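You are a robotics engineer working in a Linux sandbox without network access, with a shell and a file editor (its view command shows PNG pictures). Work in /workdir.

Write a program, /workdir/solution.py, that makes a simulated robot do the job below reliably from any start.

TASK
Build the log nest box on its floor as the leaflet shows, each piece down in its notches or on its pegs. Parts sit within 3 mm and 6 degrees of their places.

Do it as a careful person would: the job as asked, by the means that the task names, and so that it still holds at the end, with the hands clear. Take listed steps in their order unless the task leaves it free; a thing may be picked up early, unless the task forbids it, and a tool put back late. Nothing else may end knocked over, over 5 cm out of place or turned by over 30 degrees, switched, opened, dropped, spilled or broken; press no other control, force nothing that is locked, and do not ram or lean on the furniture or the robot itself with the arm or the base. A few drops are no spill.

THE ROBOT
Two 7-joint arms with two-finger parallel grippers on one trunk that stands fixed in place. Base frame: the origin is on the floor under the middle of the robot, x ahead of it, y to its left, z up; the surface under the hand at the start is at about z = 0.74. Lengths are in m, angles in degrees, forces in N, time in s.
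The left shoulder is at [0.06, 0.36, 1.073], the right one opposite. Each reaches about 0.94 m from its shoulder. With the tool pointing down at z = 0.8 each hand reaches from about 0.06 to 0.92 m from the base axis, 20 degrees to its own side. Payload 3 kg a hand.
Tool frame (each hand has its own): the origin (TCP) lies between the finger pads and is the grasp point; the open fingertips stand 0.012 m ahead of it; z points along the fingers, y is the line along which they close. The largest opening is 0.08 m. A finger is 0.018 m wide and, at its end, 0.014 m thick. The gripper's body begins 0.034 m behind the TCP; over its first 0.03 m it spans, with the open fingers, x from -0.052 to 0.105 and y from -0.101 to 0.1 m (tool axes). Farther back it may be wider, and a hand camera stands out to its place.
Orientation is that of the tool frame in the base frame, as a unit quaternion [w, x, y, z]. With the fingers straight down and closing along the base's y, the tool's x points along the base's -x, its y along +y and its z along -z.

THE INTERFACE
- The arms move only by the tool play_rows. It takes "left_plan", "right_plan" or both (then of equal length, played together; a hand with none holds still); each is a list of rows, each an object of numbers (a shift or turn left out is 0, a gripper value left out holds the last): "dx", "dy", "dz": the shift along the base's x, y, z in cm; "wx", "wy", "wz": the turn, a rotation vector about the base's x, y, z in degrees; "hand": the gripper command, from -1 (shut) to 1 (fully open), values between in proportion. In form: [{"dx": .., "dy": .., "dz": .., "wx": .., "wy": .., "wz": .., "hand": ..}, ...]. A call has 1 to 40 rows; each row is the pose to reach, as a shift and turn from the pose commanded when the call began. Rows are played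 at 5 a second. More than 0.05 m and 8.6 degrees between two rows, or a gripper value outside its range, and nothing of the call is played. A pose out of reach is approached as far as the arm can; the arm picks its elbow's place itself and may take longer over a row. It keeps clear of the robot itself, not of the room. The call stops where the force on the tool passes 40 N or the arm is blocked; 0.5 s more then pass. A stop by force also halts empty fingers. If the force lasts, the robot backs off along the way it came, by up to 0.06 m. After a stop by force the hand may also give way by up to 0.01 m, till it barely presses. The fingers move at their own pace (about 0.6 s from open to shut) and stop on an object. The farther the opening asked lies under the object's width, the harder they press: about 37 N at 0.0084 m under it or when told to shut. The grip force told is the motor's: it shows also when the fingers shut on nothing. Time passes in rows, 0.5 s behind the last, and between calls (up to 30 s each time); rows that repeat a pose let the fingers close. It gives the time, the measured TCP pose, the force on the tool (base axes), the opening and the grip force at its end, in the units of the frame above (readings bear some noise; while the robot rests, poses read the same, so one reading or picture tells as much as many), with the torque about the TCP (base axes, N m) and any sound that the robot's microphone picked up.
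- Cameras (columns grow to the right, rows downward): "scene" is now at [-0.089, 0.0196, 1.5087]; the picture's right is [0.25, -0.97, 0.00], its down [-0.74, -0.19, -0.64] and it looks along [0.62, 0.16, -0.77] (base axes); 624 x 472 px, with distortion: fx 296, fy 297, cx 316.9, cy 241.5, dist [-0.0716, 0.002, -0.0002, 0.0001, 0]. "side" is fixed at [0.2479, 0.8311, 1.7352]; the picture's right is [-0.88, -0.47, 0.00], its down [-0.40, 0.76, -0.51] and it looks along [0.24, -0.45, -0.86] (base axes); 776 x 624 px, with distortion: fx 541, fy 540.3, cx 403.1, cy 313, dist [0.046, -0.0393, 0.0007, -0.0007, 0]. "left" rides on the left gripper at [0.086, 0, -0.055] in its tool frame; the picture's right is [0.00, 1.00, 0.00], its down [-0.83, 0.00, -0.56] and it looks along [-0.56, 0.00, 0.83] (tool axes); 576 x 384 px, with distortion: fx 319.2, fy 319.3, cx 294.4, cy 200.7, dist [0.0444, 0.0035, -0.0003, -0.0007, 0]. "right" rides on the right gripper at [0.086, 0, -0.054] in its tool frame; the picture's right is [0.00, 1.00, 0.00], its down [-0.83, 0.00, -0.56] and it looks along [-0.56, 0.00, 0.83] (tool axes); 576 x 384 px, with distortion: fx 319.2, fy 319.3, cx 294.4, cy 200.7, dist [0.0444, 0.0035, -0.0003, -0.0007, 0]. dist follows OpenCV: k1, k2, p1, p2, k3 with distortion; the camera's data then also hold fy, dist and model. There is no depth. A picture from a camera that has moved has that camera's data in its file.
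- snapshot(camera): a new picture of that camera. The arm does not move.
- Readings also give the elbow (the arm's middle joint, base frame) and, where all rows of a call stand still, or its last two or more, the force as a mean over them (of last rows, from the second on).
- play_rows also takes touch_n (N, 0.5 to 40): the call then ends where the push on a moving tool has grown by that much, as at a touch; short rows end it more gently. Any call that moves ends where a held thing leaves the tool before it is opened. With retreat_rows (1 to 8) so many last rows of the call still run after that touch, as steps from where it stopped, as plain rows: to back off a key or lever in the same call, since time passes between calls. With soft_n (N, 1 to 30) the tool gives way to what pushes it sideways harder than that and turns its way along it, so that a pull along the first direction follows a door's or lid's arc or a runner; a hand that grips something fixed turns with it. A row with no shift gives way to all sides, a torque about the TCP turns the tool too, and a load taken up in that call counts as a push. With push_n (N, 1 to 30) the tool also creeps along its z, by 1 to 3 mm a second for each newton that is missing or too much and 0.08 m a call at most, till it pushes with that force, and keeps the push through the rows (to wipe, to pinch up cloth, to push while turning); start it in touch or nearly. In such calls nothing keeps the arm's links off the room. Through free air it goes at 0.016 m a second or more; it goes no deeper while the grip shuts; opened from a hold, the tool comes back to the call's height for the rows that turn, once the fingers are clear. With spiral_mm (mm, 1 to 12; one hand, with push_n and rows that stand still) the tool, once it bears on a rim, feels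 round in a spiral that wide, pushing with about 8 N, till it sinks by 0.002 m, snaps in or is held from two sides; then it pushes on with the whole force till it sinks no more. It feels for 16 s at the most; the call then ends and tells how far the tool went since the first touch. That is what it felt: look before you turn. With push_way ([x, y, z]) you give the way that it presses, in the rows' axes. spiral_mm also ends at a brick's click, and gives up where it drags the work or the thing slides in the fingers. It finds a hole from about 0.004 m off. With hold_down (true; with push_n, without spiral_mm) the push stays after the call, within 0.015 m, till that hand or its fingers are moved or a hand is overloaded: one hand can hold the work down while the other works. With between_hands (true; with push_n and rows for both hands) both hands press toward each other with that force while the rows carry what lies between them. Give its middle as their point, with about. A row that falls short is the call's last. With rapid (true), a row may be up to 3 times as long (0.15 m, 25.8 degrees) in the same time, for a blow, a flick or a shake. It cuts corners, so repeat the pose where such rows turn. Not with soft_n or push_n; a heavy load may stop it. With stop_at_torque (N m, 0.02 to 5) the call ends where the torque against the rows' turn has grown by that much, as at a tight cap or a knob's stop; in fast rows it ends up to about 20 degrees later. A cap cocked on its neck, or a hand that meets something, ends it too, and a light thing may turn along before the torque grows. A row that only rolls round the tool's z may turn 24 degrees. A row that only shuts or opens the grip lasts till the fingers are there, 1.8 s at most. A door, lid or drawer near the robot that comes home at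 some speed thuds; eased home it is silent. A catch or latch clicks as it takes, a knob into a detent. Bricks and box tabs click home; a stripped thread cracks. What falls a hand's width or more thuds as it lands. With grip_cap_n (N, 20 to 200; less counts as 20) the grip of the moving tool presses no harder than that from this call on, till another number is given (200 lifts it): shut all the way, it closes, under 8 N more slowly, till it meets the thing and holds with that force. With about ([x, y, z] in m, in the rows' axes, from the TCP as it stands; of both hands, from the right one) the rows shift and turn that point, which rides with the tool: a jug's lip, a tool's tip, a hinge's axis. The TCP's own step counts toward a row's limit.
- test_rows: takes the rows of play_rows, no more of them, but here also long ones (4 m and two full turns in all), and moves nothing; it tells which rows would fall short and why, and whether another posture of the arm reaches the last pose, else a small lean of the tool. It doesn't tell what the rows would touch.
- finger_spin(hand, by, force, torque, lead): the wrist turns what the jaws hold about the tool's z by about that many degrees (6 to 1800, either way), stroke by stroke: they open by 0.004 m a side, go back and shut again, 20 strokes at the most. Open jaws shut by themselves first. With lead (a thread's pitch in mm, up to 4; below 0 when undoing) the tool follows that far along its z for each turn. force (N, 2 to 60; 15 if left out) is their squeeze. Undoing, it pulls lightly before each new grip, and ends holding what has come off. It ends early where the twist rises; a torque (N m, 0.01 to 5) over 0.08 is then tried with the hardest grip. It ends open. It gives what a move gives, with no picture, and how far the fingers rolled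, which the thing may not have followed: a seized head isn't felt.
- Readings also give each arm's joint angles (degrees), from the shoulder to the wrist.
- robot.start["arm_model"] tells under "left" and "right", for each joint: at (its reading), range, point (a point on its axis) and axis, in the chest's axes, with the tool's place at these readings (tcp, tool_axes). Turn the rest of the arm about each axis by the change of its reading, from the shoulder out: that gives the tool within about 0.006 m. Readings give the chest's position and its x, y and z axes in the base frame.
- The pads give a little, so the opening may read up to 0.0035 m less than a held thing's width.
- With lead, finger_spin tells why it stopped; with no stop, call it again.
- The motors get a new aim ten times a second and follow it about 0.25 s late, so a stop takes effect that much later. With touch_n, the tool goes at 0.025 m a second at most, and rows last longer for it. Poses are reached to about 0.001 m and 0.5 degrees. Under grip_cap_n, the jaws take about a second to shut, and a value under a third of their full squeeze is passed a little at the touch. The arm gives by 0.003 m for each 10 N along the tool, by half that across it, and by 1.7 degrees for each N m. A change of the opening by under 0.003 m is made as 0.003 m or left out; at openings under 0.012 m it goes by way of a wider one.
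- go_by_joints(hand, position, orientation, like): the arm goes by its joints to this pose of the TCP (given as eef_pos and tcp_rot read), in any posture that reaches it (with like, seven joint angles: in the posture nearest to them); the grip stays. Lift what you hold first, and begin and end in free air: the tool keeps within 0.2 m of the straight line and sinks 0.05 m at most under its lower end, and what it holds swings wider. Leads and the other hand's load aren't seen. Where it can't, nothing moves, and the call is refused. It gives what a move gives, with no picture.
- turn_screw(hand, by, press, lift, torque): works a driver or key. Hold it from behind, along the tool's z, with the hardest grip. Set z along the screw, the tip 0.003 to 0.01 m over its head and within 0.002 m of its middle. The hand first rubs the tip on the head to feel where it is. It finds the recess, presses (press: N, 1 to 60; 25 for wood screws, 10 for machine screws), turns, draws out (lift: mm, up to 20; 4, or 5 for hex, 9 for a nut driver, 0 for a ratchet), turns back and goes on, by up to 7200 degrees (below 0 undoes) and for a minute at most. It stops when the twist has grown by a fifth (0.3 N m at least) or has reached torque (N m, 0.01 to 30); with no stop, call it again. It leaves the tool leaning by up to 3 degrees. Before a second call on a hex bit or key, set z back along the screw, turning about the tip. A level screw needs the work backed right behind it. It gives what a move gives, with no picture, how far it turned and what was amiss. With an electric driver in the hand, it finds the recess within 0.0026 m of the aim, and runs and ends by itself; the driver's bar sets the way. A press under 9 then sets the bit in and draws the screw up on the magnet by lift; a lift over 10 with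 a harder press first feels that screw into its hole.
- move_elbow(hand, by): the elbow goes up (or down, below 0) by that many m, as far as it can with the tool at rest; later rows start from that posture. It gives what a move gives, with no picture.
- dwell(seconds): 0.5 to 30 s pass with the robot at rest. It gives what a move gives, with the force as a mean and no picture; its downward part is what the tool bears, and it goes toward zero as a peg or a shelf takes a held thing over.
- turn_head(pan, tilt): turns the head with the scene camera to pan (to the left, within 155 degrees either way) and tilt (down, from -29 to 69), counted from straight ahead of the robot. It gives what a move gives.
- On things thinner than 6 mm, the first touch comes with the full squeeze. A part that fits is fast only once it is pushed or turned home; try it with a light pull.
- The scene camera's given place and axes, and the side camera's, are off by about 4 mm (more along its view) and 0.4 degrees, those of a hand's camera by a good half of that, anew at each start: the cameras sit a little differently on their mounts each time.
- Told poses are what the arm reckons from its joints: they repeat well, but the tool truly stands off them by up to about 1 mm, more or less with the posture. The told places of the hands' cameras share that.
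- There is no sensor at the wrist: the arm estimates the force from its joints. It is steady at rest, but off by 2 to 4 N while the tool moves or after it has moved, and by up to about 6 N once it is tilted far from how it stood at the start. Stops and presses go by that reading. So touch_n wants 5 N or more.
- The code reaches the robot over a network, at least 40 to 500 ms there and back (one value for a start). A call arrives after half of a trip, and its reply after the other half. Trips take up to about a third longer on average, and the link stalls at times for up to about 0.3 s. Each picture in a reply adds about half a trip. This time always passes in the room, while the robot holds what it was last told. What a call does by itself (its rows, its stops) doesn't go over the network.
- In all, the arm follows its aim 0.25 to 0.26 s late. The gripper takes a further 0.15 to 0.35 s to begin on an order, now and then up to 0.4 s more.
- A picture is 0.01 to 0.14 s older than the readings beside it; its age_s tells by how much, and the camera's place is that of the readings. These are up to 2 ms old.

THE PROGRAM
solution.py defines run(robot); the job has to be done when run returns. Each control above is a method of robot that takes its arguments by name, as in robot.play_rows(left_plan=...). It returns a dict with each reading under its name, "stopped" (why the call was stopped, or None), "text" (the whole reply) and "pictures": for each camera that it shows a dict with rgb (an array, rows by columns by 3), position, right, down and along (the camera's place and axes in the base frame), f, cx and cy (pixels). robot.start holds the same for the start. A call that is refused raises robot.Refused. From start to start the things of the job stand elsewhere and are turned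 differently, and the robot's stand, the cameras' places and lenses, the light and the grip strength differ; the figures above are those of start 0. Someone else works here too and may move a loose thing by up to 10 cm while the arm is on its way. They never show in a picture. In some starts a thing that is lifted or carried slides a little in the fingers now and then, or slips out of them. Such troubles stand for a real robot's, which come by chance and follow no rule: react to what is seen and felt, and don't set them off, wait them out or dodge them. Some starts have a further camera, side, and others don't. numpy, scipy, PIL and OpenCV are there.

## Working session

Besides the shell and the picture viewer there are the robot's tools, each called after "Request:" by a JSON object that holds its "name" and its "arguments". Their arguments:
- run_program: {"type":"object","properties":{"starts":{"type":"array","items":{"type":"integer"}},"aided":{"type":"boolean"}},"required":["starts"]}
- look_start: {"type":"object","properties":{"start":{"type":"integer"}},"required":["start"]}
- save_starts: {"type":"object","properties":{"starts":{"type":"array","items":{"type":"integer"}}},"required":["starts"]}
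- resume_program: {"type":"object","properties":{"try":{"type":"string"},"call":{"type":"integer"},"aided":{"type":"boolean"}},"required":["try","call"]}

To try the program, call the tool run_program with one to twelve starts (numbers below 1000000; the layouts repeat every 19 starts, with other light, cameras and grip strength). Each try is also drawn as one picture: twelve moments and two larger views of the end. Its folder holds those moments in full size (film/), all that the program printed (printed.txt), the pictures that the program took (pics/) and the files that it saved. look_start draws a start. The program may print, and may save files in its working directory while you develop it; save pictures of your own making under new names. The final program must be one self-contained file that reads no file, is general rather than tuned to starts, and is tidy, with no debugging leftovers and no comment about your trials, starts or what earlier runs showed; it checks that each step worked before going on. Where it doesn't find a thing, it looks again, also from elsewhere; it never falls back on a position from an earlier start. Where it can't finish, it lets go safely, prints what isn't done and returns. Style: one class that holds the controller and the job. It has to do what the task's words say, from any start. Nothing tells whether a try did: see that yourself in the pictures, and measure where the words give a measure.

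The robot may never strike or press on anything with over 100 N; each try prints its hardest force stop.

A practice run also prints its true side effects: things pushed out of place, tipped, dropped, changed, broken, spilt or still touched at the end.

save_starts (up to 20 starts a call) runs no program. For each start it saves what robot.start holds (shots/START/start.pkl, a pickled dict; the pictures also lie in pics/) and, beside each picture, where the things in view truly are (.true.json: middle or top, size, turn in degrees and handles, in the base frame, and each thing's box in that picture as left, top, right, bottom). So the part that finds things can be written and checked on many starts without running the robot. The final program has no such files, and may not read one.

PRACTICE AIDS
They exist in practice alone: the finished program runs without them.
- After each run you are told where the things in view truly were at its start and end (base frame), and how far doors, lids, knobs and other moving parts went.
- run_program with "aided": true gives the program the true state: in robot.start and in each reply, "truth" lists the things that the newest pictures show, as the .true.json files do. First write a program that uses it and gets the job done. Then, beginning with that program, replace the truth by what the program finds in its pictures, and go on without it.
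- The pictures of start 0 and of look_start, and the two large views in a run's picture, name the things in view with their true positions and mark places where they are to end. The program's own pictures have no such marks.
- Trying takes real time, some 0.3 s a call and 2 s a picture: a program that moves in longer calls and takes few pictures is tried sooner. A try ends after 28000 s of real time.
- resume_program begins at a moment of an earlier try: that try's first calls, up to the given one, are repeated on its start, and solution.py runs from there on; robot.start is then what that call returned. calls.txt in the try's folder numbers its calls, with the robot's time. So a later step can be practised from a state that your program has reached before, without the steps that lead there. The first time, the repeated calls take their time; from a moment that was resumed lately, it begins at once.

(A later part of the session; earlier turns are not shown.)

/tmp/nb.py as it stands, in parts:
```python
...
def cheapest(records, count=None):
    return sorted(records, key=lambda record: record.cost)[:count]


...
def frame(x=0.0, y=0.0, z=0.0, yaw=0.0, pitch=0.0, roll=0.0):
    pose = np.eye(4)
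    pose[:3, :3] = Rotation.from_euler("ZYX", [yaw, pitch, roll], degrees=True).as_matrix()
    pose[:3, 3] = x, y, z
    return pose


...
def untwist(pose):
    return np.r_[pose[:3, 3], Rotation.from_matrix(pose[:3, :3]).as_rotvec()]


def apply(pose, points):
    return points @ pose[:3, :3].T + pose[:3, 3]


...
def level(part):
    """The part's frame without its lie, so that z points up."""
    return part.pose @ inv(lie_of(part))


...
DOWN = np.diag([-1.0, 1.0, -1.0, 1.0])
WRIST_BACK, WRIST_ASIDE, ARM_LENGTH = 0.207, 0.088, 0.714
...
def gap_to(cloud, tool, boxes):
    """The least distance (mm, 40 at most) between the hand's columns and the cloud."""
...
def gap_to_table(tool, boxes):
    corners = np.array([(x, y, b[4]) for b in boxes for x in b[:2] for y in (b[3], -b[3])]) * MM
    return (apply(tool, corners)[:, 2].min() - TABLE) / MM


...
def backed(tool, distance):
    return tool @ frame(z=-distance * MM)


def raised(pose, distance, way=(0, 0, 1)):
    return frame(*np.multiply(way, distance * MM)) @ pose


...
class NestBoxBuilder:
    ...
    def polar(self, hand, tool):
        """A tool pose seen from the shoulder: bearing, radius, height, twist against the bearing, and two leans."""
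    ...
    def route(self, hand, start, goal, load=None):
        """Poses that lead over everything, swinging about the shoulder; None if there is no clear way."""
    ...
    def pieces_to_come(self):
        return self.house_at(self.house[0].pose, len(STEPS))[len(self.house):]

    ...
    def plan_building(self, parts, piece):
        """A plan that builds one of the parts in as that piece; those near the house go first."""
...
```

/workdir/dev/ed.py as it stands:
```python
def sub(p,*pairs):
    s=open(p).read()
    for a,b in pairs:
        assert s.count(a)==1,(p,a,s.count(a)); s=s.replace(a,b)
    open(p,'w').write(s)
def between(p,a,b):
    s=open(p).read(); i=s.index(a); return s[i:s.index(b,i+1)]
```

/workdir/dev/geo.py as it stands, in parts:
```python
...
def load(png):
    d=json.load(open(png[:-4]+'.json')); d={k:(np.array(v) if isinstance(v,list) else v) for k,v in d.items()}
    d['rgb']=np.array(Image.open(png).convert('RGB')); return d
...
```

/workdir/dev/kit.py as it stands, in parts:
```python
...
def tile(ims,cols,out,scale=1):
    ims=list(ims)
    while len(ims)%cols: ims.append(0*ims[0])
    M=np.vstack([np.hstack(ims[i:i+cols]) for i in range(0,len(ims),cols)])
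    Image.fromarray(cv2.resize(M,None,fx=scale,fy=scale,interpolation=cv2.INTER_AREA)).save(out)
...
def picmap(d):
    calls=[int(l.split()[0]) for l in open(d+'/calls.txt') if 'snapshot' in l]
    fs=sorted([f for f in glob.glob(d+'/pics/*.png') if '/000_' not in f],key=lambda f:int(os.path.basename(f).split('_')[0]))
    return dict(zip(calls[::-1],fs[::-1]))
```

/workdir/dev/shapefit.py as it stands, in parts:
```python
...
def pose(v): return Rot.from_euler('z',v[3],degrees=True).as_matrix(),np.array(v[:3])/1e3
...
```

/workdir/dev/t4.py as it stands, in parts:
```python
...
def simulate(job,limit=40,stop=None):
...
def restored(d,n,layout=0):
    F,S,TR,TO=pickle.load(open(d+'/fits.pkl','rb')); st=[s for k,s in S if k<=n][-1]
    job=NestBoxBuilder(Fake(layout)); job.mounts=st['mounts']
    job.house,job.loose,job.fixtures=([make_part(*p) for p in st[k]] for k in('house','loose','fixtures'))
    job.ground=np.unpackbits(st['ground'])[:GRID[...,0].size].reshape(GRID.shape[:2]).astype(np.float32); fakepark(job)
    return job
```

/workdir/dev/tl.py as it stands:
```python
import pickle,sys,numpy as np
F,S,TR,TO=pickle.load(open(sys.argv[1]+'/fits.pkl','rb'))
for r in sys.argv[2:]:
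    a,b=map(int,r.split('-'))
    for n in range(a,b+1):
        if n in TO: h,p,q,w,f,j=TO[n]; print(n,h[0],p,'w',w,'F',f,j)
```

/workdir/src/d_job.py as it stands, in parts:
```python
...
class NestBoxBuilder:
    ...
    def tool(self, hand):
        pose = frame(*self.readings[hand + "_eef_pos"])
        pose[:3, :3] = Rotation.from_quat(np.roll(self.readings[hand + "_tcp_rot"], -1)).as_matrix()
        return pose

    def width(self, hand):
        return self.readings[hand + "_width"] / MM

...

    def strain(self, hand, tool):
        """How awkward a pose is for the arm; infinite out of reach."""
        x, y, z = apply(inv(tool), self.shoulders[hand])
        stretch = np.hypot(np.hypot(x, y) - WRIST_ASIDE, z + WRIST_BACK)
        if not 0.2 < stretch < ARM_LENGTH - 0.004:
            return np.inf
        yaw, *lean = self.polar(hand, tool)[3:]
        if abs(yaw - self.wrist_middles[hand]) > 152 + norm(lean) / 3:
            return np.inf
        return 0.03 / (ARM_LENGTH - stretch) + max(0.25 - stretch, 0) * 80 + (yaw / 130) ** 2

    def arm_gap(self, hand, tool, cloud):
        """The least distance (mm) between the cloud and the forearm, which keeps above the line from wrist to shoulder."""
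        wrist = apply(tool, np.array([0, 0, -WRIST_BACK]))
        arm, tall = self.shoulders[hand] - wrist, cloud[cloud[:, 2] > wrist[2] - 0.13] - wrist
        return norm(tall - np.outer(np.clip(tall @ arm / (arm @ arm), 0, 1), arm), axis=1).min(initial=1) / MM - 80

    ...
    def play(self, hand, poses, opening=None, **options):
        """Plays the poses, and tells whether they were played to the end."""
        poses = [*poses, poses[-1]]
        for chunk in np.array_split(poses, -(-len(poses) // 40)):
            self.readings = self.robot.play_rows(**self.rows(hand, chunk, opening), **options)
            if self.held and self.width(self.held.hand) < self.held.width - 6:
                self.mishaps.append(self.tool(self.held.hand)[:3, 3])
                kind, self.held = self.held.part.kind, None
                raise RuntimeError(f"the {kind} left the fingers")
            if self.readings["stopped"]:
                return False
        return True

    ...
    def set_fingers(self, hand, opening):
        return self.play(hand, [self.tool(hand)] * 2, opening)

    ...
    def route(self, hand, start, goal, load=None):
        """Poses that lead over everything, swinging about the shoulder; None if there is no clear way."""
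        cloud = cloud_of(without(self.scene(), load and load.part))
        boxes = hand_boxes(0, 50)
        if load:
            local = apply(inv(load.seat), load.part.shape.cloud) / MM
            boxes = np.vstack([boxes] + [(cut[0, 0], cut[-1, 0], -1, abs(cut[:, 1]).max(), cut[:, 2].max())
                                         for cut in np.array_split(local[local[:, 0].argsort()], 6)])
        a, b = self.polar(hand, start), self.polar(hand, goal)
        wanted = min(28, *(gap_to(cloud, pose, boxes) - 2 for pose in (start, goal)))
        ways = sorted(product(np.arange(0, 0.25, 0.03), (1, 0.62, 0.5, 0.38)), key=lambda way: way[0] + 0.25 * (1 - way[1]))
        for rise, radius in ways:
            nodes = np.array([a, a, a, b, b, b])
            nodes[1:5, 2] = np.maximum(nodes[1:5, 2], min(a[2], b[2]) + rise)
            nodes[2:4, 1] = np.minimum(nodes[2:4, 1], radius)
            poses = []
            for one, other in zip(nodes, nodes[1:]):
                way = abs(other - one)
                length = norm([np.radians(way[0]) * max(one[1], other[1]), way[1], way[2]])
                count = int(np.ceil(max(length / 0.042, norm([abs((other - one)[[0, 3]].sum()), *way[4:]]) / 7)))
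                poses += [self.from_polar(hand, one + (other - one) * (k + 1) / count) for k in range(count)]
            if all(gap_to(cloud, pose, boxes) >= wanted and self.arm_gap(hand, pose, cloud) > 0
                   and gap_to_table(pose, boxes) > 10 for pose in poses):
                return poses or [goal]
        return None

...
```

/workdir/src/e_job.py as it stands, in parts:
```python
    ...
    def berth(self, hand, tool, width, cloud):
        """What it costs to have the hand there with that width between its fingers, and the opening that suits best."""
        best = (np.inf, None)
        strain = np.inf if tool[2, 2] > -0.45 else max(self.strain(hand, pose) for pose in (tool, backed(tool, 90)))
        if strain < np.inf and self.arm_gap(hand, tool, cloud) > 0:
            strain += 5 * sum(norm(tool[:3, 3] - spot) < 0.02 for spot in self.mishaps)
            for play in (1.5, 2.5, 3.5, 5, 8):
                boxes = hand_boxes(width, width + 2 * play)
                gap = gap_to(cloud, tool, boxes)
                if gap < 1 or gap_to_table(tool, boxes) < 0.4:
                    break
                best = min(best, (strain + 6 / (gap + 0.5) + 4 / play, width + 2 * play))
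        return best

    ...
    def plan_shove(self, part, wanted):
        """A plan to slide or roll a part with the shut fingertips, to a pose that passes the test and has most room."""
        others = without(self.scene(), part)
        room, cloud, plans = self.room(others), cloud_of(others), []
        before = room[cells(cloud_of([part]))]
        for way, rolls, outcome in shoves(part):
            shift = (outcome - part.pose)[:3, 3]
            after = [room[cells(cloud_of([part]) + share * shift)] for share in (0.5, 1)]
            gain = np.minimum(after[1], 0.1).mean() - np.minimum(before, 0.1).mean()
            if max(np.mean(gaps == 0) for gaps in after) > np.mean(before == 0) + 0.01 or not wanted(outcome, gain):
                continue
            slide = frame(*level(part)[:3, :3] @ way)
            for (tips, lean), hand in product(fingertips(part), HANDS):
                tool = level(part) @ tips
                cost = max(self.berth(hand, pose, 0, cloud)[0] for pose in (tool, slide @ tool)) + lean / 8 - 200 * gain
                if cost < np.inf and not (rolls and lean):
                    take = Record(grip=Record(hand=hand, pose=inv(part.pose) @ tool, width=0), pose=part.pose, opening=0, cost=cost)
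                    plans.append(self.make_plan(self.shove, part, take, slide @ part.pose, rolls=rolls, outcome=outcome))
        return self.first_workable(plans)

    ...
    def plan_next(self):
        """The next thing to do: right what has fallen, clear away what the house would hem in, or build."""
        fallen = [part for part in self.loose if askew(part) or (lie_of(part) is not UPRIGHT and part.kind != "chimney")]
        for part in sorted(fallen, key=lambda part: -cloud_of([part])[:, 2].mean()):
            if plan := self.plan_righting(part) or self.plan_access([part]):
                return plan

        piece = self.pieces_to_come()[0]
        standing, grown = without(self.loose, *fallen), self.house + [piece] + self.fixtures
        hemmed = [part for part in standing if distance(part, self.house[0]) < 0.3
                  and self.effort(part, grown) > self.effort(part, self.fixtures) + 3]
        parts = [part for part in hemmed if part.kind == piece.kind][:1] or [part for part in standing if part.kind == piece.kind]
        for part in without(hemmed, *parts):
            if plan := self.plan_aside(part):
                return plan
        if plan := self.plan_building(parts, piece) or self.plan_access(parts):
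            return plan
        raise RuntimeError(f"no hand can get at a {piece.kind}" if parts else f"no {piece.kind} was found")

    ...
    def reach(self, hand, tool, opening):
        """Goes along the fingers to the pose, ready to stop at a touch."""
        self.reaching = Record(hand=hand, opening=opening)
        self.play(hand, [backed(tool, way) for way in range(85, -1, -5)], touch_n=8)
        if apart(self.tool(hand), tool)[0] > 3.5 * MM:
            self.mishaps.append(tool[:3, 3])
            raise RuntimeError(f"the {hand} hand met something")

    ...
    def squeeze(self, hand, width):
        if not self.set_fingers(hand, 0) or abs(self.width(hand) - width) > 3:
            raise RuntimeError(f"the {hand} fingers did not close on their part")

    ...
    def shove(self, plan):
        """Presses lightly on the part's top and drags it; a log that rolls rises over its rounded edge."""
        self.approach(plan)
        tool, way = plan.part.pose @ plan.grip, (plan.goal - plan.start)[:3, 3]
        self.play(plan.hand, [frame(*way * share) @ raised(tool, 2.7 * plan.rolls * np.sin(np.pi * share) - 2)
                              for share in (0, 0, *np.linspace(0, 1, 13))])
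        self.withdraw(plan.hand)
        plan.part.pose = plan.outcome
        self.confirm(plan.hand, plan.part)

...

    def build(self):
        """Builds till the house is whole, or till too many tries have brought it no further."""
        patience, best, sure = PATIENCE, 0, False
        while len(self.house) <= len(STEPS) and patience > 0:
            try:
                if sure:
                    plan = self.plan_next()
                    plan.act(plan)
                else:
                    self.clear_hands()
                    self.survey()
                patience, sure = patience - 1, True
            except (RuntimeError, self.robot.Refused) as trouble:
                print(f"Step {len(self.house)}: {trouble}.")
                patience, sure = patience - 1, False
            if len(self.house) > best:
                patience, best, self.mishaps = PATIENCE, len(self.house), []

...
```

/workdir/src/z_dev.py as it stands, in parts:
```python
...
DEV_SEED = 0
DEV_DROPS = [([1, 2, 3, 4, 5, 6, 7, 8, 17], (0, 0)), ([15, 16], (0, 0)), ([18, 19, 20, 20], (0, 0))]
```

```bash
cd /workdir && python3 dev/tl.py runs/015_start51 482-493; cat > /tmp/d.py <<'E'
import sys; sys.path.insert(0,'dev')
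from t4 import *
job=restored('runs/015_start51',473,13)
piece=job.pieces_to_come()[0]
def stretch(hand,tool):
    x, y, z = apply(inv(tool), job.shoulders[hand]); return np.hypot(np.hypot(x, y) - WRIST_ASIDE, z + WRIST_BACK)
def fw(plans):
    for plan in cheapest(plans,10):
        take, put = plan.start @ plan.grip, plan.goal @ plan.grip
        across = job.route(plan.hand, backed(take,90), raised(put, 70, plan.up), plan)
        print('%.1f'%plan.cost,plan.part.pose[:2,3].round(2),(untwist(plan.grip@DOWN)*[1e3,1e3,1e3,57.3,57.3,57.3]).round(),'yaw %d'%job.polar('left',take)[3],'max %.3f'%max(stretch('left',p) for p in across),[round(stretch('left',p),3) for p in across[::3]])
job.first_workable=fw
job.plan_building([p for p in job.loose if p.kind=='roof'],piece)
E
python3 /tmp/d.py | sed 's/np.float64//g'
```

```text
482 l [0.6718, 0.4283, 0.8392] w 0.0297 F [-1.2, 1.8, -0.7] [2.7, 49.2, -11.3, 77.3, 5.0, 86.2, -8.9]
484 l [0.6236, 0.4283, 0.763] w 0.0297 F [-1.8, 0.1, -2.3] [3.3, 48.8, -11.0, 91.2, 5.3, 72.9, -8.6]
485 l [0.6236, 0.4281, 0.7629] w 0.0136 F [-1.8, 0.2, -2.4] [3.3, 48.8, -11.0, 91.1, 5.3, 72.9, -8.6]
486 l [0.6718, 0.4287, 0.8384] w 0.0136 F [-0.1, 2.1, -1.0] [2.4, 49.4, -10.9, 77.1, 4.7, 86.4, -8.1]
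487 l [0.7315, 0.1623, 0.9407] w 0.0136 F [-0.3, 0.9, -2.4] [8.1, 61.1, -5.9, 45.8, 41.2, 105.7, 104.8]
489 l [0.7022, 0.16, 0.9036] w 0.0136 F [-0.1, -0.3, -2.3] [13.3, 53.5, -11.3, 64.8, 44.1, 97.5, 98.0]
491 l [0.6876, 0.1604, 0.8874] w 0.0136 F [2.5, -0.7, 2.2] [13.8, 51.5, -11.1, 71.0, 44.7, 94.5, 95.1]
492 l [0.6877, 0.1604, 0.8875] w 0.0297 F [0.0, -0.7, -0.4] [13.8, 51.5, -11.1, 71.0, 44.6, 94.5, 95.0]
493 l [0.7321, 0.2106, 0.9443] w 0.0297 F [0.1, 1.4, -1.2] [6.4, 59.6, -10.3, 48.3, 43.6, 108.0, 100.9]
14.9 [0.67 0.67] [ 3.  0. 22.  0. 42.  0.] yaw -146 max 0.780 [(0.46), (0.452), (0.479), (0.523), (0.575), (0.628), (0.68), (0.726), (0.76), (0.779), (0.776), (0.751), (0.708), (0.686)]
15.0 [0.67 0.67] [-12.   0.  22.   0.  42.   0.] yaw -147 max 0.786 [(0.471), (0.463), (0.489), (0.533), (0.584), (0.637), (0.689), (0.734), (0.768), (0.785), (0.781), (0.754), (0.709), (0.686)]
15.0 [0.65 0.43] [ 3.  0. 22.  0. 42.  0.] yaw -186 max 0.770 [(0.347), (0.329), (0.337), (0.355), (0.384), (0.425), (0.476), (0.532), (0.591), (0.648), (0.698), (0.739), (0.764), (0.769), (0.755), (0.723), (0.69)]
15.1 [0.65 0.43] [-12.   0.  22.   0.  42.   0.] yaw -186 max 0.775 [(0.361), (0.343), (0.352), (0.369), (0.397), (0.438), (0.488), (0.544), (0.602), (0.658), (0.708), (0.747), (0.77), (0.774), (0.758), (0.724), (0.69)]
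15.5 [0.65 0.43] [ 2.  0. 22.  0. 32.  0.] yaw -6 max 0.727 [(0.678), (0.692), (0.701), (0.712), (0.723), (0.726), (0.716), (0.704)]
15.6 [0.65 0.43] [-13.   0.  22.   0.  32.   0.] yaw -6 max 0.724 [(0.663), (0.677), (0.69), (0.705), (0.718), (0.724), (0.716), (0.705)]
15.6 [0.67 0.67] [18.  0. 22.  0. 42.  0.] yaw -145 max 0.775 [(0.45), (0.441), (0.469), (0.514), (0.566), (0.62), (0.672), (0.718), (0.753), (0.773), (0.772), (0.749), (0.708), (0.686)]
15.7 [0.65 0.43] [18.  0. 22.  0. 42.  0.] yaw -186 max 0.765 [(0.331), (0.314), (0.328), (0.35), (0.384), (0.429), (0.482), (0.54), (0.599), (0.655), (0.704), (0.741), (0.762), (0.763), (0.744), (0.709), (0.687)]
16.4 [0.65 0.43] [-26.   0.  22.   0.  32.   0.] yaw -6 max 0.718 [(0.65), (0.664), (0.68), (0.699), (0.714), (0.718), (0.707)]
16.6 [0.67 0.67] [ 2.  0. 22.  0. 32.  0.] yaw -146 max 0.762 [(0.482), (0.482), (0.51), (0.543), (0.582), (0.623), (0.665), (0.705), (0.738), (0.758), (0.761), (0.744), (0.708)]
```

```bash
cd /workdir && ls runs/015_start51 runs/015_start51/film | head -40; python3 - <<'E'
import sys; sys.path.insert(0,'dev')
from ed import *
sub('src/d_job.py',(between('src/d_job.py','    def strain(','    def arm_gap('),'''    def stretch(self, hand, tool):
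        """How far the wrist has to be from the shoulder."""
        x, y, z = apply(inv(tool), self.shoulders[hand])
        return np.hypot(np.hypot(x, y) - WRIST_ASIDE, z + WRIST_BACK)

    def strain(self, hand, tool):
        """How awkward a pose is for the arm; infinite out of reach."""
        stretch = self.stretch(hand, tool)
        if not 0.2 < stretch < ARM_LENGTH - 0.004:
            return np.inf
        yaw, *lean = self.polar(hand, tool)[3:]
        if abs(yaw - self.wrist_middles[hand]) > 152 + norm(lean) / 3:
            return np.inf
        return 0.03 / (ARM_LENGTH - stretch) + max(0.25 - stretch, 0) * 80 + (yaw / 130) ** 2

'''),
('''        ways = sorted(product(np.arange''','''        farthest = max(ARM_LENGTH - 0.006, *(self.stretch(hand, pose) for pose in (start, goal))) + 0.002
        ways = sorted(product(np.arange'''),
('''            if all(gap_to(cloud, pose, boxes) >= wanted and self.arm_gap(hand, pose, cloud) > 0
                   and gap_to_table(pose, boxes) > 10 for pose in poses):
''','''            if all(self.stretch(hand, pose) < farthest and gap_to(cloud, pose, boxes) >= wanted
                   and self.arm_gap(hand, pose, cloud) > 0 and gap_to_table(pose, boxes) > 10 for pose in poses):
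'''),
('''                self.mishaps.append(self.tool(self.held.hand)[:3, 3])
''',''))
sub('src/e_job.py',('''            self.mishaps.append(tool[:3, 3])
''',''),
('''5 * sum(norm(tool[:3, 3] - spot) < 0.02 for spot in self.mishaps)''','''4 * min(sum(norm(tool[:3, 3] - spot) < 0.02 for spot in self.mishaps), 2)'''),
('''        if not self.set_fingers(hand, 0) or abs(self.width(hand) - width) > 3:
''','''        shut = self.set_fingers(hand, 0) or self.set_fingers(hand, 0)
        if not shut or abs(self.width(hand) - width) > 1 + width / 10:
'''),
('''                tool = level(part) @ tips
''','''                tool = level(part) @ frame(*way * rolls / -4) @ tips
'''),
('np.sin(np.pi * share) - 2)','np.sin(np.pi * share) - 3)'),
('''f"no hand can get at a {piece.kind}" if parts else f"no {piece.kind} was found"''','''f"found no {piece.kind} that a hand can get at"'''),
('''                    plan = self.plan_next()
                    plan.act(plan)
''','''                    self.carry_out(self.plan_next())
'''),
('''    def build(self):''','''    def carry_out(self, plan):
        """Where a plan fails, its places are noted, so that the next one goes another way."""
        try:
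            plan.act(plan)
        except RuntimeError:
            self.mishaps += [(plan.start @ plan.grip)[:3, 3], self.tool(plan.hand)[:3, 3]]
            raise

    def build(self):'''))
E
cat > /tmp/d.py <<'E'
import sys; sys.path.insert(0,'dev')
from t4 import *
job=restored('runs/015_start51',404,13)
print(simulate(job,8))
E
python3 /tmp/d.py
```

```text
runs/015_start51:
calls.txt
film
film.png
fits.pkl
log.txt
pics
printed.txt
solution.py

runs/015_start51/film:
00_0s.png
01_35s.png
02_80s.png
03_123s.png
04_185s.png
05_278s.png
06_352s.png
07_495s.png
08_683s.png
09_896s.png
10_995s.png
11_1159s.png
['FETCH(0.70,0.43) l roof c3.3 o30', 'l roof c14.5 o30 r0p42', 'l roof c5.8 o30', 'r chimn c8.4 o36 r0p-12']
```

```bash
cd /workdir && cat > dev/ends.py <<'E'
# the program's own last close picture of each run, with the model drawn at the nominal places
from kit import *
ims=[]
for d in sys.argv[1:]:
    fs=sorted(glob.glob(d+'/pics/*.png'),key=lambda f:int(os.path.basename(f).split('_')[0]))
    a=cv2.resize(np.array(Image.open(fs[-1]).convert('RGB')),(576,384)); b=np.array(Image.open(sorted(glob.glob(d+'/film/*.png'))[-1]).convert('RGB'))
    b=cv2.resize(b,(int(b.shape[1]*384/b.shape[0]),384)); b=cv2.resize(b,(512,384))
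    im=np.hstack([a,b]); cv2.putText(im,d.split('/')[-1],(8,22),0,.7,(255,255,255),2); ims.append(im)
tile(ims,2,'v/a.png',.85)
E
python3 dev/ends.py runs/015_start{51,37,29} runs/014_start{26,30,33}
```

```text
(no output)
```

View /workdir/v/a.png

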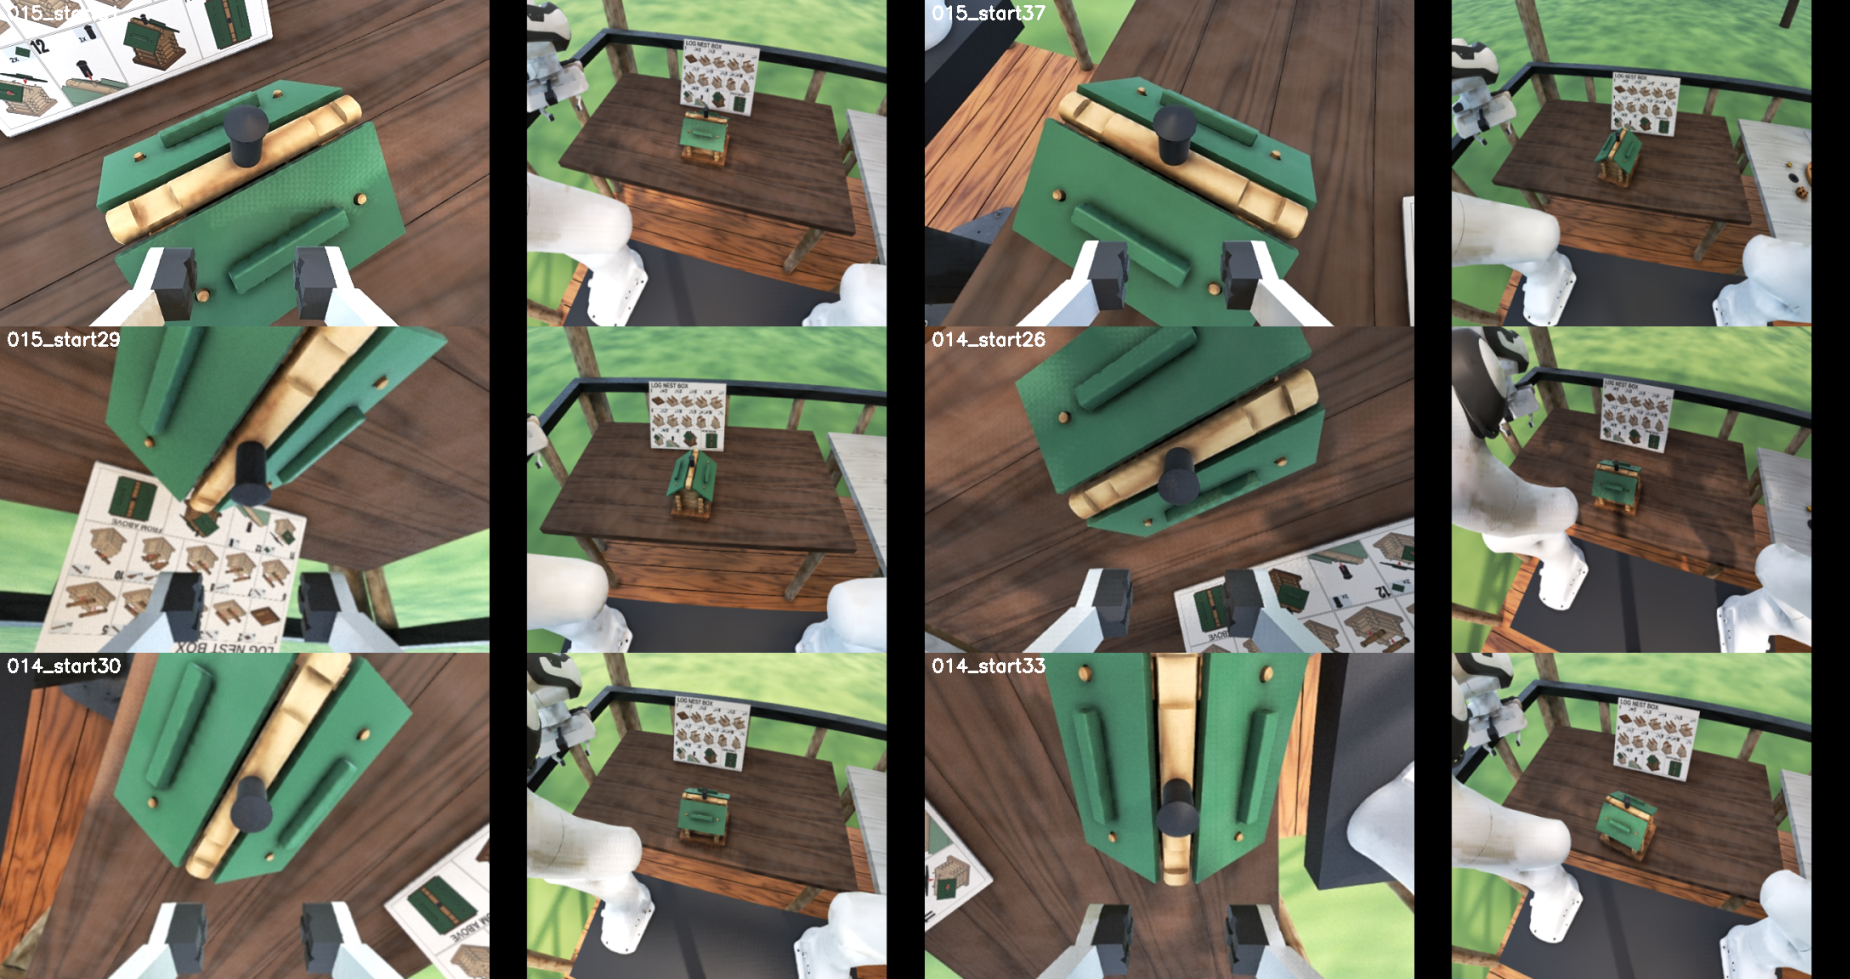

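```bash
cd /workdir && ls v | head -60; ls pics | head; python3 - <<'E'
import json,glob
d=json.load(open(sorted(glob.glob('shots/0/pics/*.true.json')+glob.glob('shots/0/*.true.json'))[0])); print(json.dumps(d)[:300]); print(type(d), list(d)[:10] if isinstance(d,dict) else len(d))
E
```

```text
a.png
b.png
c.png
leaf.png
leaf0.png
leaf1.png
sc0.png
sc12.png
sc18.png
sc6.png
{"time_s": 0.0, "things": [{"name": "nest box floor", "centre": [0.543, 0.223, 0.755], "size": [0.21, 0.17, 0.031], "yaw": -179.0, "tilt": 0, "foot_top_z": [0.74, 0.771], "box": [225, 10, 414, 206]}, {"name": "long notched log", "centre": [0.367, 0.389, 0.751], "size": [0.188, 0.022, 0.022], "yaw": 
<class 'dict'> ['time_s', 'things']
```

View /workdir/v/leaf.png

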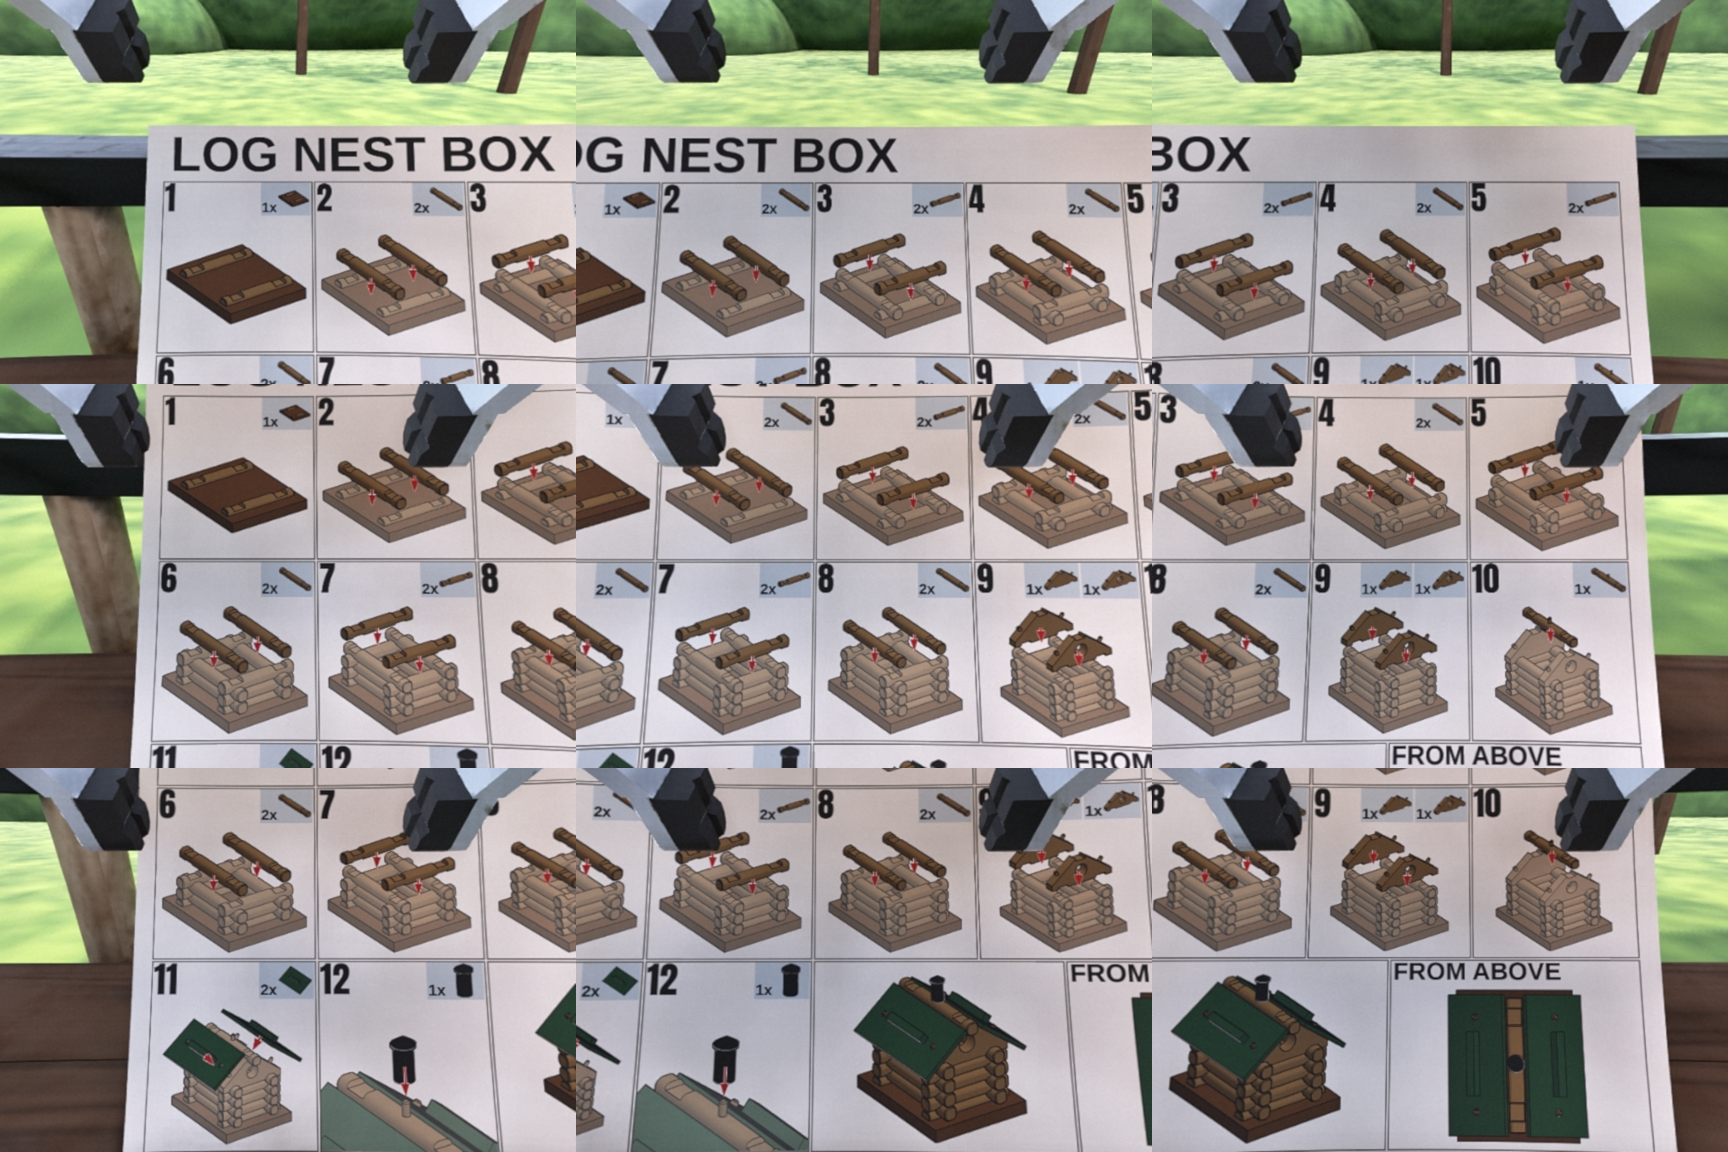

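```bash
cd /workdir && python3 - <<'E'
import sys; sys.path.insert(0,'dev')
from ed import *
sub('src/z_dev.py',('DEV_DROPS = [([1, 2, 3, 4, 5, 6, 7, 8, 17], (0, 0)), ([15, 16], (0, 0)), ([18, 19, 20, 20], (0, 0))]','DEV_DROPS = [([1, 2, 3, 4, 5, 6, 7, 8, 17], (0, 0)), ([15, 16, 17, 17], (0, 0)), ([9, 10, 11, 12, 13, 14], (0.2, 0.9))]'))
E
cat src/?_*.py > solution.py
```

```text
(no output)
```

Request:
{"name": "run_program", "arguments": {"starts": [28,31,34,35], "aided": true}}

```text
start 28: the program ran to its end; ended at 2002 s after 633 calls; force stops 0; side effects: none; picture: runs/016_start28/film.png
truly, at the start (base frame, m): nest box floor middle [0.5, 0.134, 0.755], turned -169.0 degrees; long notched log middle [0.373, 0.391, 0.751], turned -84.0 degrees; long notched log middle [0.438, 0.349, 0.751], turned -95.0 degrees; short notched log middle [0.359, -0.166, 0.751], turned 101.0 degrees; short notched log middle [0.495, -0.216, 0.751], turned 175.0 degrees; long notched log middle [0.513, 0.394, 0.751], turned -102.0 degrees; long notched log middle [0.788, 0.367, 0.751], turned -86.0 degrees; short notched log middle [0.456, -0.058, 0.751], turned -62.0 degrees; short notched log middle [0.544, -0.062, 0.751], turned -88.0 degrees; long notched log middle [0.587, 0.382, 0.751], turned -94.0 degrees; long notched log middle [0.639, 0.389, 0.751], turned -91.0 degrees; short notched log middle [0.585, -0.065, 0.751], turned -90.0 degrees; short notched log middle [0.644, -0.066, 0.751], turned -101.0 degrees; long notched log middle [0.68, 0.371, 0.751], turned -89.0 degrees; long notched log middle [0.732, 0.402, 0.751], turned -93.0 degrees; holed gable middle [0.54, -0.269, 0.771], turned -92.0 degrees
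truly, at the end (base frame, m): nest box floor middle [0.5, 0.134, 0.755], turned -169.0 degrees; long notched log middle [0.509, 0.087, 0.816], turned 11.0 degrees; long notched log middle [0.509, 0.087, 0.771], turned 11.0 degrees; short notched log middle [0.564, 0.146, 0.782], turned 101.0 degrees; short notched log middle [0.434, 0.122, 0.827], turned -79.0 degrees; long notched log middle [0.491, 0.181, 0.771], turned -169.0 degrees; long notched log middle [0.509, 0.087, 0.838], turned 11.0 degrees; short notched log middle [0.435, 0.121, 0.782], turned -79.0 degrees; short notched log middle [0.564, 0.147, 0.804], turned -79.0 degrees; long notched log middle [0.508, 0.087, 0.793], turned -169.0 degrees; long notched log middle [0.518, 0.147, 0.821], turned -141.0 degrees; short notched log middle [0.564, 0.147, 0.827], turned -79.0 degrees; short notched log middle [0.434, 0.122, 0.804], turned -79.0 degrees; long notched log middle [0.49, 0.182, 0.816], turned -169.0 degrees; long notched log middle [0.49, 0.181, 0.793], turned -169.0 degrees; holed gable middle [0.54, -0.269, 0.771], turned -92.0 degrees
[153] Step 8: the short log left the fingers.
[203] Step 9: the long log left the fingers.
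[306] Step 13: the long log left the fingers.
[358] Step 14: found no long log that a hand can get at.
[393] Step 14: found no long log that a hand can get at.
[427] Step 14: found no long log that a hand can get at.
[461] Step 14: found no long log that a hand can get at.
[495] Step 14: found no long log that a hand can get at.
[530] Step 14: found no long log that a hand can get at.
[564] Step 14: found no long log that a hand can get at.
[598] Step 14: found no long log that a hand can get at.
[633] Not built in: long log, gable, gable, ridge, roof, roof, chimney.
built 13 real 5161

start 31: the program ran to its end; ended at 2000 s after 635 calls; force stops 0; side effects: none; picture: runs/016_start31/film.png
truly, at the start (base frame, m): nest box floor middle [0.474, 0.168, 0.755], turned -179.0 degrees; long notched log middle [0.338, 0.372, 0.751], turned -91.0 degrees; long notched log middle [0.391, 0.415, 0.751], turned -94.0 degrees; short notched log middle [0.326, 0.006, 0.751], turned -92.0 degrees; short notched log middle [0.391, -0.011, 0.751], turned -94.0 degrees; long notched log middle [0.446, 0.437, 0.751], turned -90.0 degrees; long notched log middle [0.49, 0.418, 0.751], turned -90.0 degrees; short notched log middle [0.435, -0.015, 0.751], turned -90.0 degrees; short notched log middle [0.485, -0.011, 0.751], turned -95.0 degrees; long notched log middle [0.537, 0.45, 0.751], turned -85.0 degrees; long notched log middle [0.594, 0.445, 0.751], turned -88.0 degrees; short notched log middle [0.665, -0.047, 0.751], turned 60.0 degrees; short notched log middle [0.557, -0.011, 0.751], turned -85.0 degrees; long notched log middle [0.64, 0.384, 0.751], turned -88.0 degrees; long notched log middle [0.693, 0.416, 0.751], turned -94.0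 degrees; holed gable middle [0.383, -0.287, 0.771], turned 46.0 degrees
truly, at the end (base frame, m): nest box floor middle [0.474, 0.168, 0.755], turned -179.0 degrees; long notched log middle [0.473, 0.216, 0.771], turned -179.0 degrees; long notched log middle [0.475, 0.12, 0.771], turned 1.0 degrees; short notched log middle [0.169, 0.002, 0.057], turned -84.0 degrees; short notched log middle [0.409, 0.168, 0.827], turned -89.0 degrees; long notched log middle [0.476, 0.121, 0.816], turned -179.0 degrees; long notched log middle [0.474, 0.216, 0.793], turned -179.0 degrees; short notched log middle [0.541, 0.17, 0.804], turned -89.0 degrees; short notched log middle [0.54, 0.169, 0.782], turned -89.0 degrees; long notched log middle [0.475, 0.12, 0.793], turned -179.0 degrees; long notched log middle [0.594, 0.445, 0.751], turned -88.0 degrees; short notched log middle [0.409, 0.168, 0.804], turned 91.0 degrees; short notched log middle [0.408, 0.167, 0.782], turned -89.0 degrees; long notched log middle [0.474, 0.217, 0.816], turned -179.0 degrees; long notched log middle [0.693, 0.416, 0.751], turned -94.0 degrees; holed gable middle [0.383, -0.287, 0.771], turned 46.0 degrees
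[93] Step 4: the short log left the fingers.
[135] Step 4: the short log does not lie as expected.
[224] Step 7: the short log left the fingers.
[338] Step 12: found no short log that a hand can get at.
[374] Step 12: found no short log that a hand can get at.
[408] Step 12: found no short log that a hand can get at.
[441] Step 12: the short log does not lie as expected.
[480] Step 12: found no short log that a hand can get at.
[519] Step 12: found no short log that a hand can get at.
[557] Step 12: found no short log that a hand can get at.
[595] Step 12: found no short log that a hand can get at.
[635] Not built in: short log, long log, long log, gable, gable, ridge, roof, roof, chimney.
built 11 real 6648

start 34: the program ran to its end; ended at 804 s after 341 calls; force stops 1, the hardest at 40 N; side effects: none; picture: runs/016_start34/film.png
truly, at the start (base frame, m): nest box floor middle [0.506, 0.141, 0.755], turned 162.0 degrees; long notched log middle [0.373, 0.386, 0.751], turned -91.0 degrees; long notched log middle [0.428, 0.386, 0.751], turned -93.0 degrees; short notched log middle [0.381, -0.075, 0.751], turned -85.0 degrees; short notched log middle [0.438, -0.075, 0.751], turned -88.0 degrees; long notched log middle [0.482, 0.366, 0.751], turned -87.0 degrees; long notched log middle [0.542, 0.388, 0.751], turned -91.0 degrees; short notched log middle [0.485, -0.065, 0.751], turned -90.0 degrees; short notched log middle [0.549, -0.077, 0.751], turned -90.0 degrees; long notched log middle [0.589, 0.41, 0.751], turned -90.0 degrees; long notched log middle [0.633, 0.397, 0.751], turned -89.0 degrees; short notched log middle [0.66, -0.32, 0.751], turned 76.0 degrees; short notched log middle [0.624, -0.074, 0.751], turned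 -112.0 degrees; long notched log middle [0.677, 0.365, 0.751], turned -87.0 degrees; long notched log middle [0.844, 0.346, 0.751], turned -165.0 degrees; holed gable middle [0.458, -0.223, 0.771], turned -108.0 degrees
truly, at the end (base frame, m): nest box floor middle [0.506, 0.141, 0.755], turned 162.0 degrees; long notched log middle [0.373, 0.386, 0.751], turned -91.0 degrees; long notched log middle [0.428, 0.386, 0.751], turned -92.0 degrees; short notched log middle [0.381, -0.075, 0.751], turned -85.0 degrees; short notched log middle [0.438, -0.075, 0.751], turned -88.0 degrees; long notched log middle [0.499, 0.363, 0.751], turned -89.0 degrees; long notched log middle [0.542, 0.388, 0.751], turned -91.0 degrees; short notched log middle [0.485, -0.065, 0.751], turned -90.0 degrees; short notched log middle [0.549, -0.077, 0.751], turned -90.0 degrees; long notched log middle [0.589, 0.41, 0.751], turned -90.0 degrees; long notched log middle [0.633, 0.397, 0.751], turned -89.0 degrees; short notched log middle [0.66, -0.32, 0.751], turned 76.0 degrees; short notched log middle [0.624, -0.074, 0.751], turned -112.0 degrees; long notched log middle [0.677, 0.365, 0.751], turned -87.0 degrees; long notched log middle [0.844, 0.346, 0.751], turned -165.0 degrees; holed gable middle [0.458, -0.223, 0.771], turned -108.0 degrees
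[49] Step 1: the long log left the fingers.
[86] Step 1: the long log does not lie as expected.
[124] Step 1: the long log does not lie as expected.
[161] Step 1: the long log does not lie as expected.
[198] Step 1: the long log does not lie as expected.
[235] Step 1: the long log does not lie as expected.
[273] Step 1: the long log does not lie as expected.
[311] Step 1: the long log does not lie as expected.
[341] Not built in: long log, long log, short log, short log, long log, long log, short log, short log, long log, long log, short log, short log, long log, long log, gable, gable, ridge, roof, roof, chimney.
built 0 real 2031

start 35: the program ran to its end; ended at 1380 s after 527 calls; force stops 0; side effects: none; picture: runs/016_start35/film.png
truly, at the start (base frame, m): nest box floor middle [0.517, 0.168, 0.755], turned 174.0 degrees; long notched log middle [0.375, 0.504, 0.751], turned -93.0 degrees; long notched log middle [0.424, 0.385, 0.751], turned -89.0 degrees; short notched log middle [0.365, -0.042, 0.751], turned -91.0 degrees; short notched log middle [0.474, -0.055, 0.751], turned 103.0 degrees; long notched log middle [0.469, 0.394, 0.751], turned -93.0 degrees; long notched log middle [0.524, 0.422, 0.751], turned -88.0 degrees; short notched log middle [0.577, -0.36, 0.751], turned 80.0 degrees; short notched log middle [0.545, -0.061, 0.751], turned -88.0 degrees; long notched log middle [0.576, 0.426, 0.751], turned -84.0 degrees; long notched log middle [0.634, 0.401, 0.751], turned -95.0 degrees; short notched log middle [0.591, -0.037, 0.751], turned -92.0 degrees; short notched log middle [0.527, -0.168, 0.751], turned 177.0 degrees; long notched log middle [0.687, 0.39, 0.751], turned -93.0 degrees; long notched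 log middle [0.751, 0.357, 0.751], turned -85.0 degrees; holed gable middle [0.707, -0.109, 0.771], turned -67.0 degrees
truly, at the end (base frame, m): nest box floor middle [0.517, 0.168, 0.755], turned 174.0 degrees; long notched log middle [0.522, 0.216, 0.771], turned -5.0 degrees; long notched log middle [0.424, 0.385, 0.751], turned -89.0 degrees; short notched log middle [0.451, 0.174, 0.782], turned -95.0 degrees; short notched log middle [0.583, 0.162, 0.782], turned 85.0 degrees; long notched log middle [0.469, 0.396, 0.751], turned -93.0 degrees; long notched log middle [0.512, 0.12, 0.771], turned 175.0 degrees; short notched log middle [0.577, -0.36, 0.751], turned 80.0 degrees; short notched log middle [0.451, 0.174, 0.805], turned -95.0 degrees; long notched log middle [0.521, 0.216, 0.794], turned 175.0 degrees; long notched log middle [0.512, 0.12, 0.794], turned -5.0 degrees; short notched log middle [0.591, -0.037, 0.751], turned -92.0 degrees; short notched log middle [0.582, 0.162, 0.805], turned -95.0 degrees; long notched log middle [0.596, 0.41, 0.752], turned 61.0 degrees; long notched log middle [0.751, 0.357, 0.751], turned -85.0 degrees; holed gable middle [0.707, -0.109, 0.771], turned -67.0 degrees
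[100] Step 5: the left fingers did not close on their part.
[156] Step 6: the long log left the fingers.
[242] Step 9: the long log left the fingers.
[294] Step 9: the long log does not lie as expected.
[332] Step 9: the long log does not lie as expected.
[369] Step 9: the long log does not lie as expected.
[406] Step 9: the long log does not lie as expected.
[459] Step 9: the long log does not lie as expected.
[497] Step 9: the long log does not lie as expected.
[527] Not built in: long log, long log, short log, short log, long log, long log, gable, gable, ridge, roof, roof, chimney.
built 8 real 3092
```

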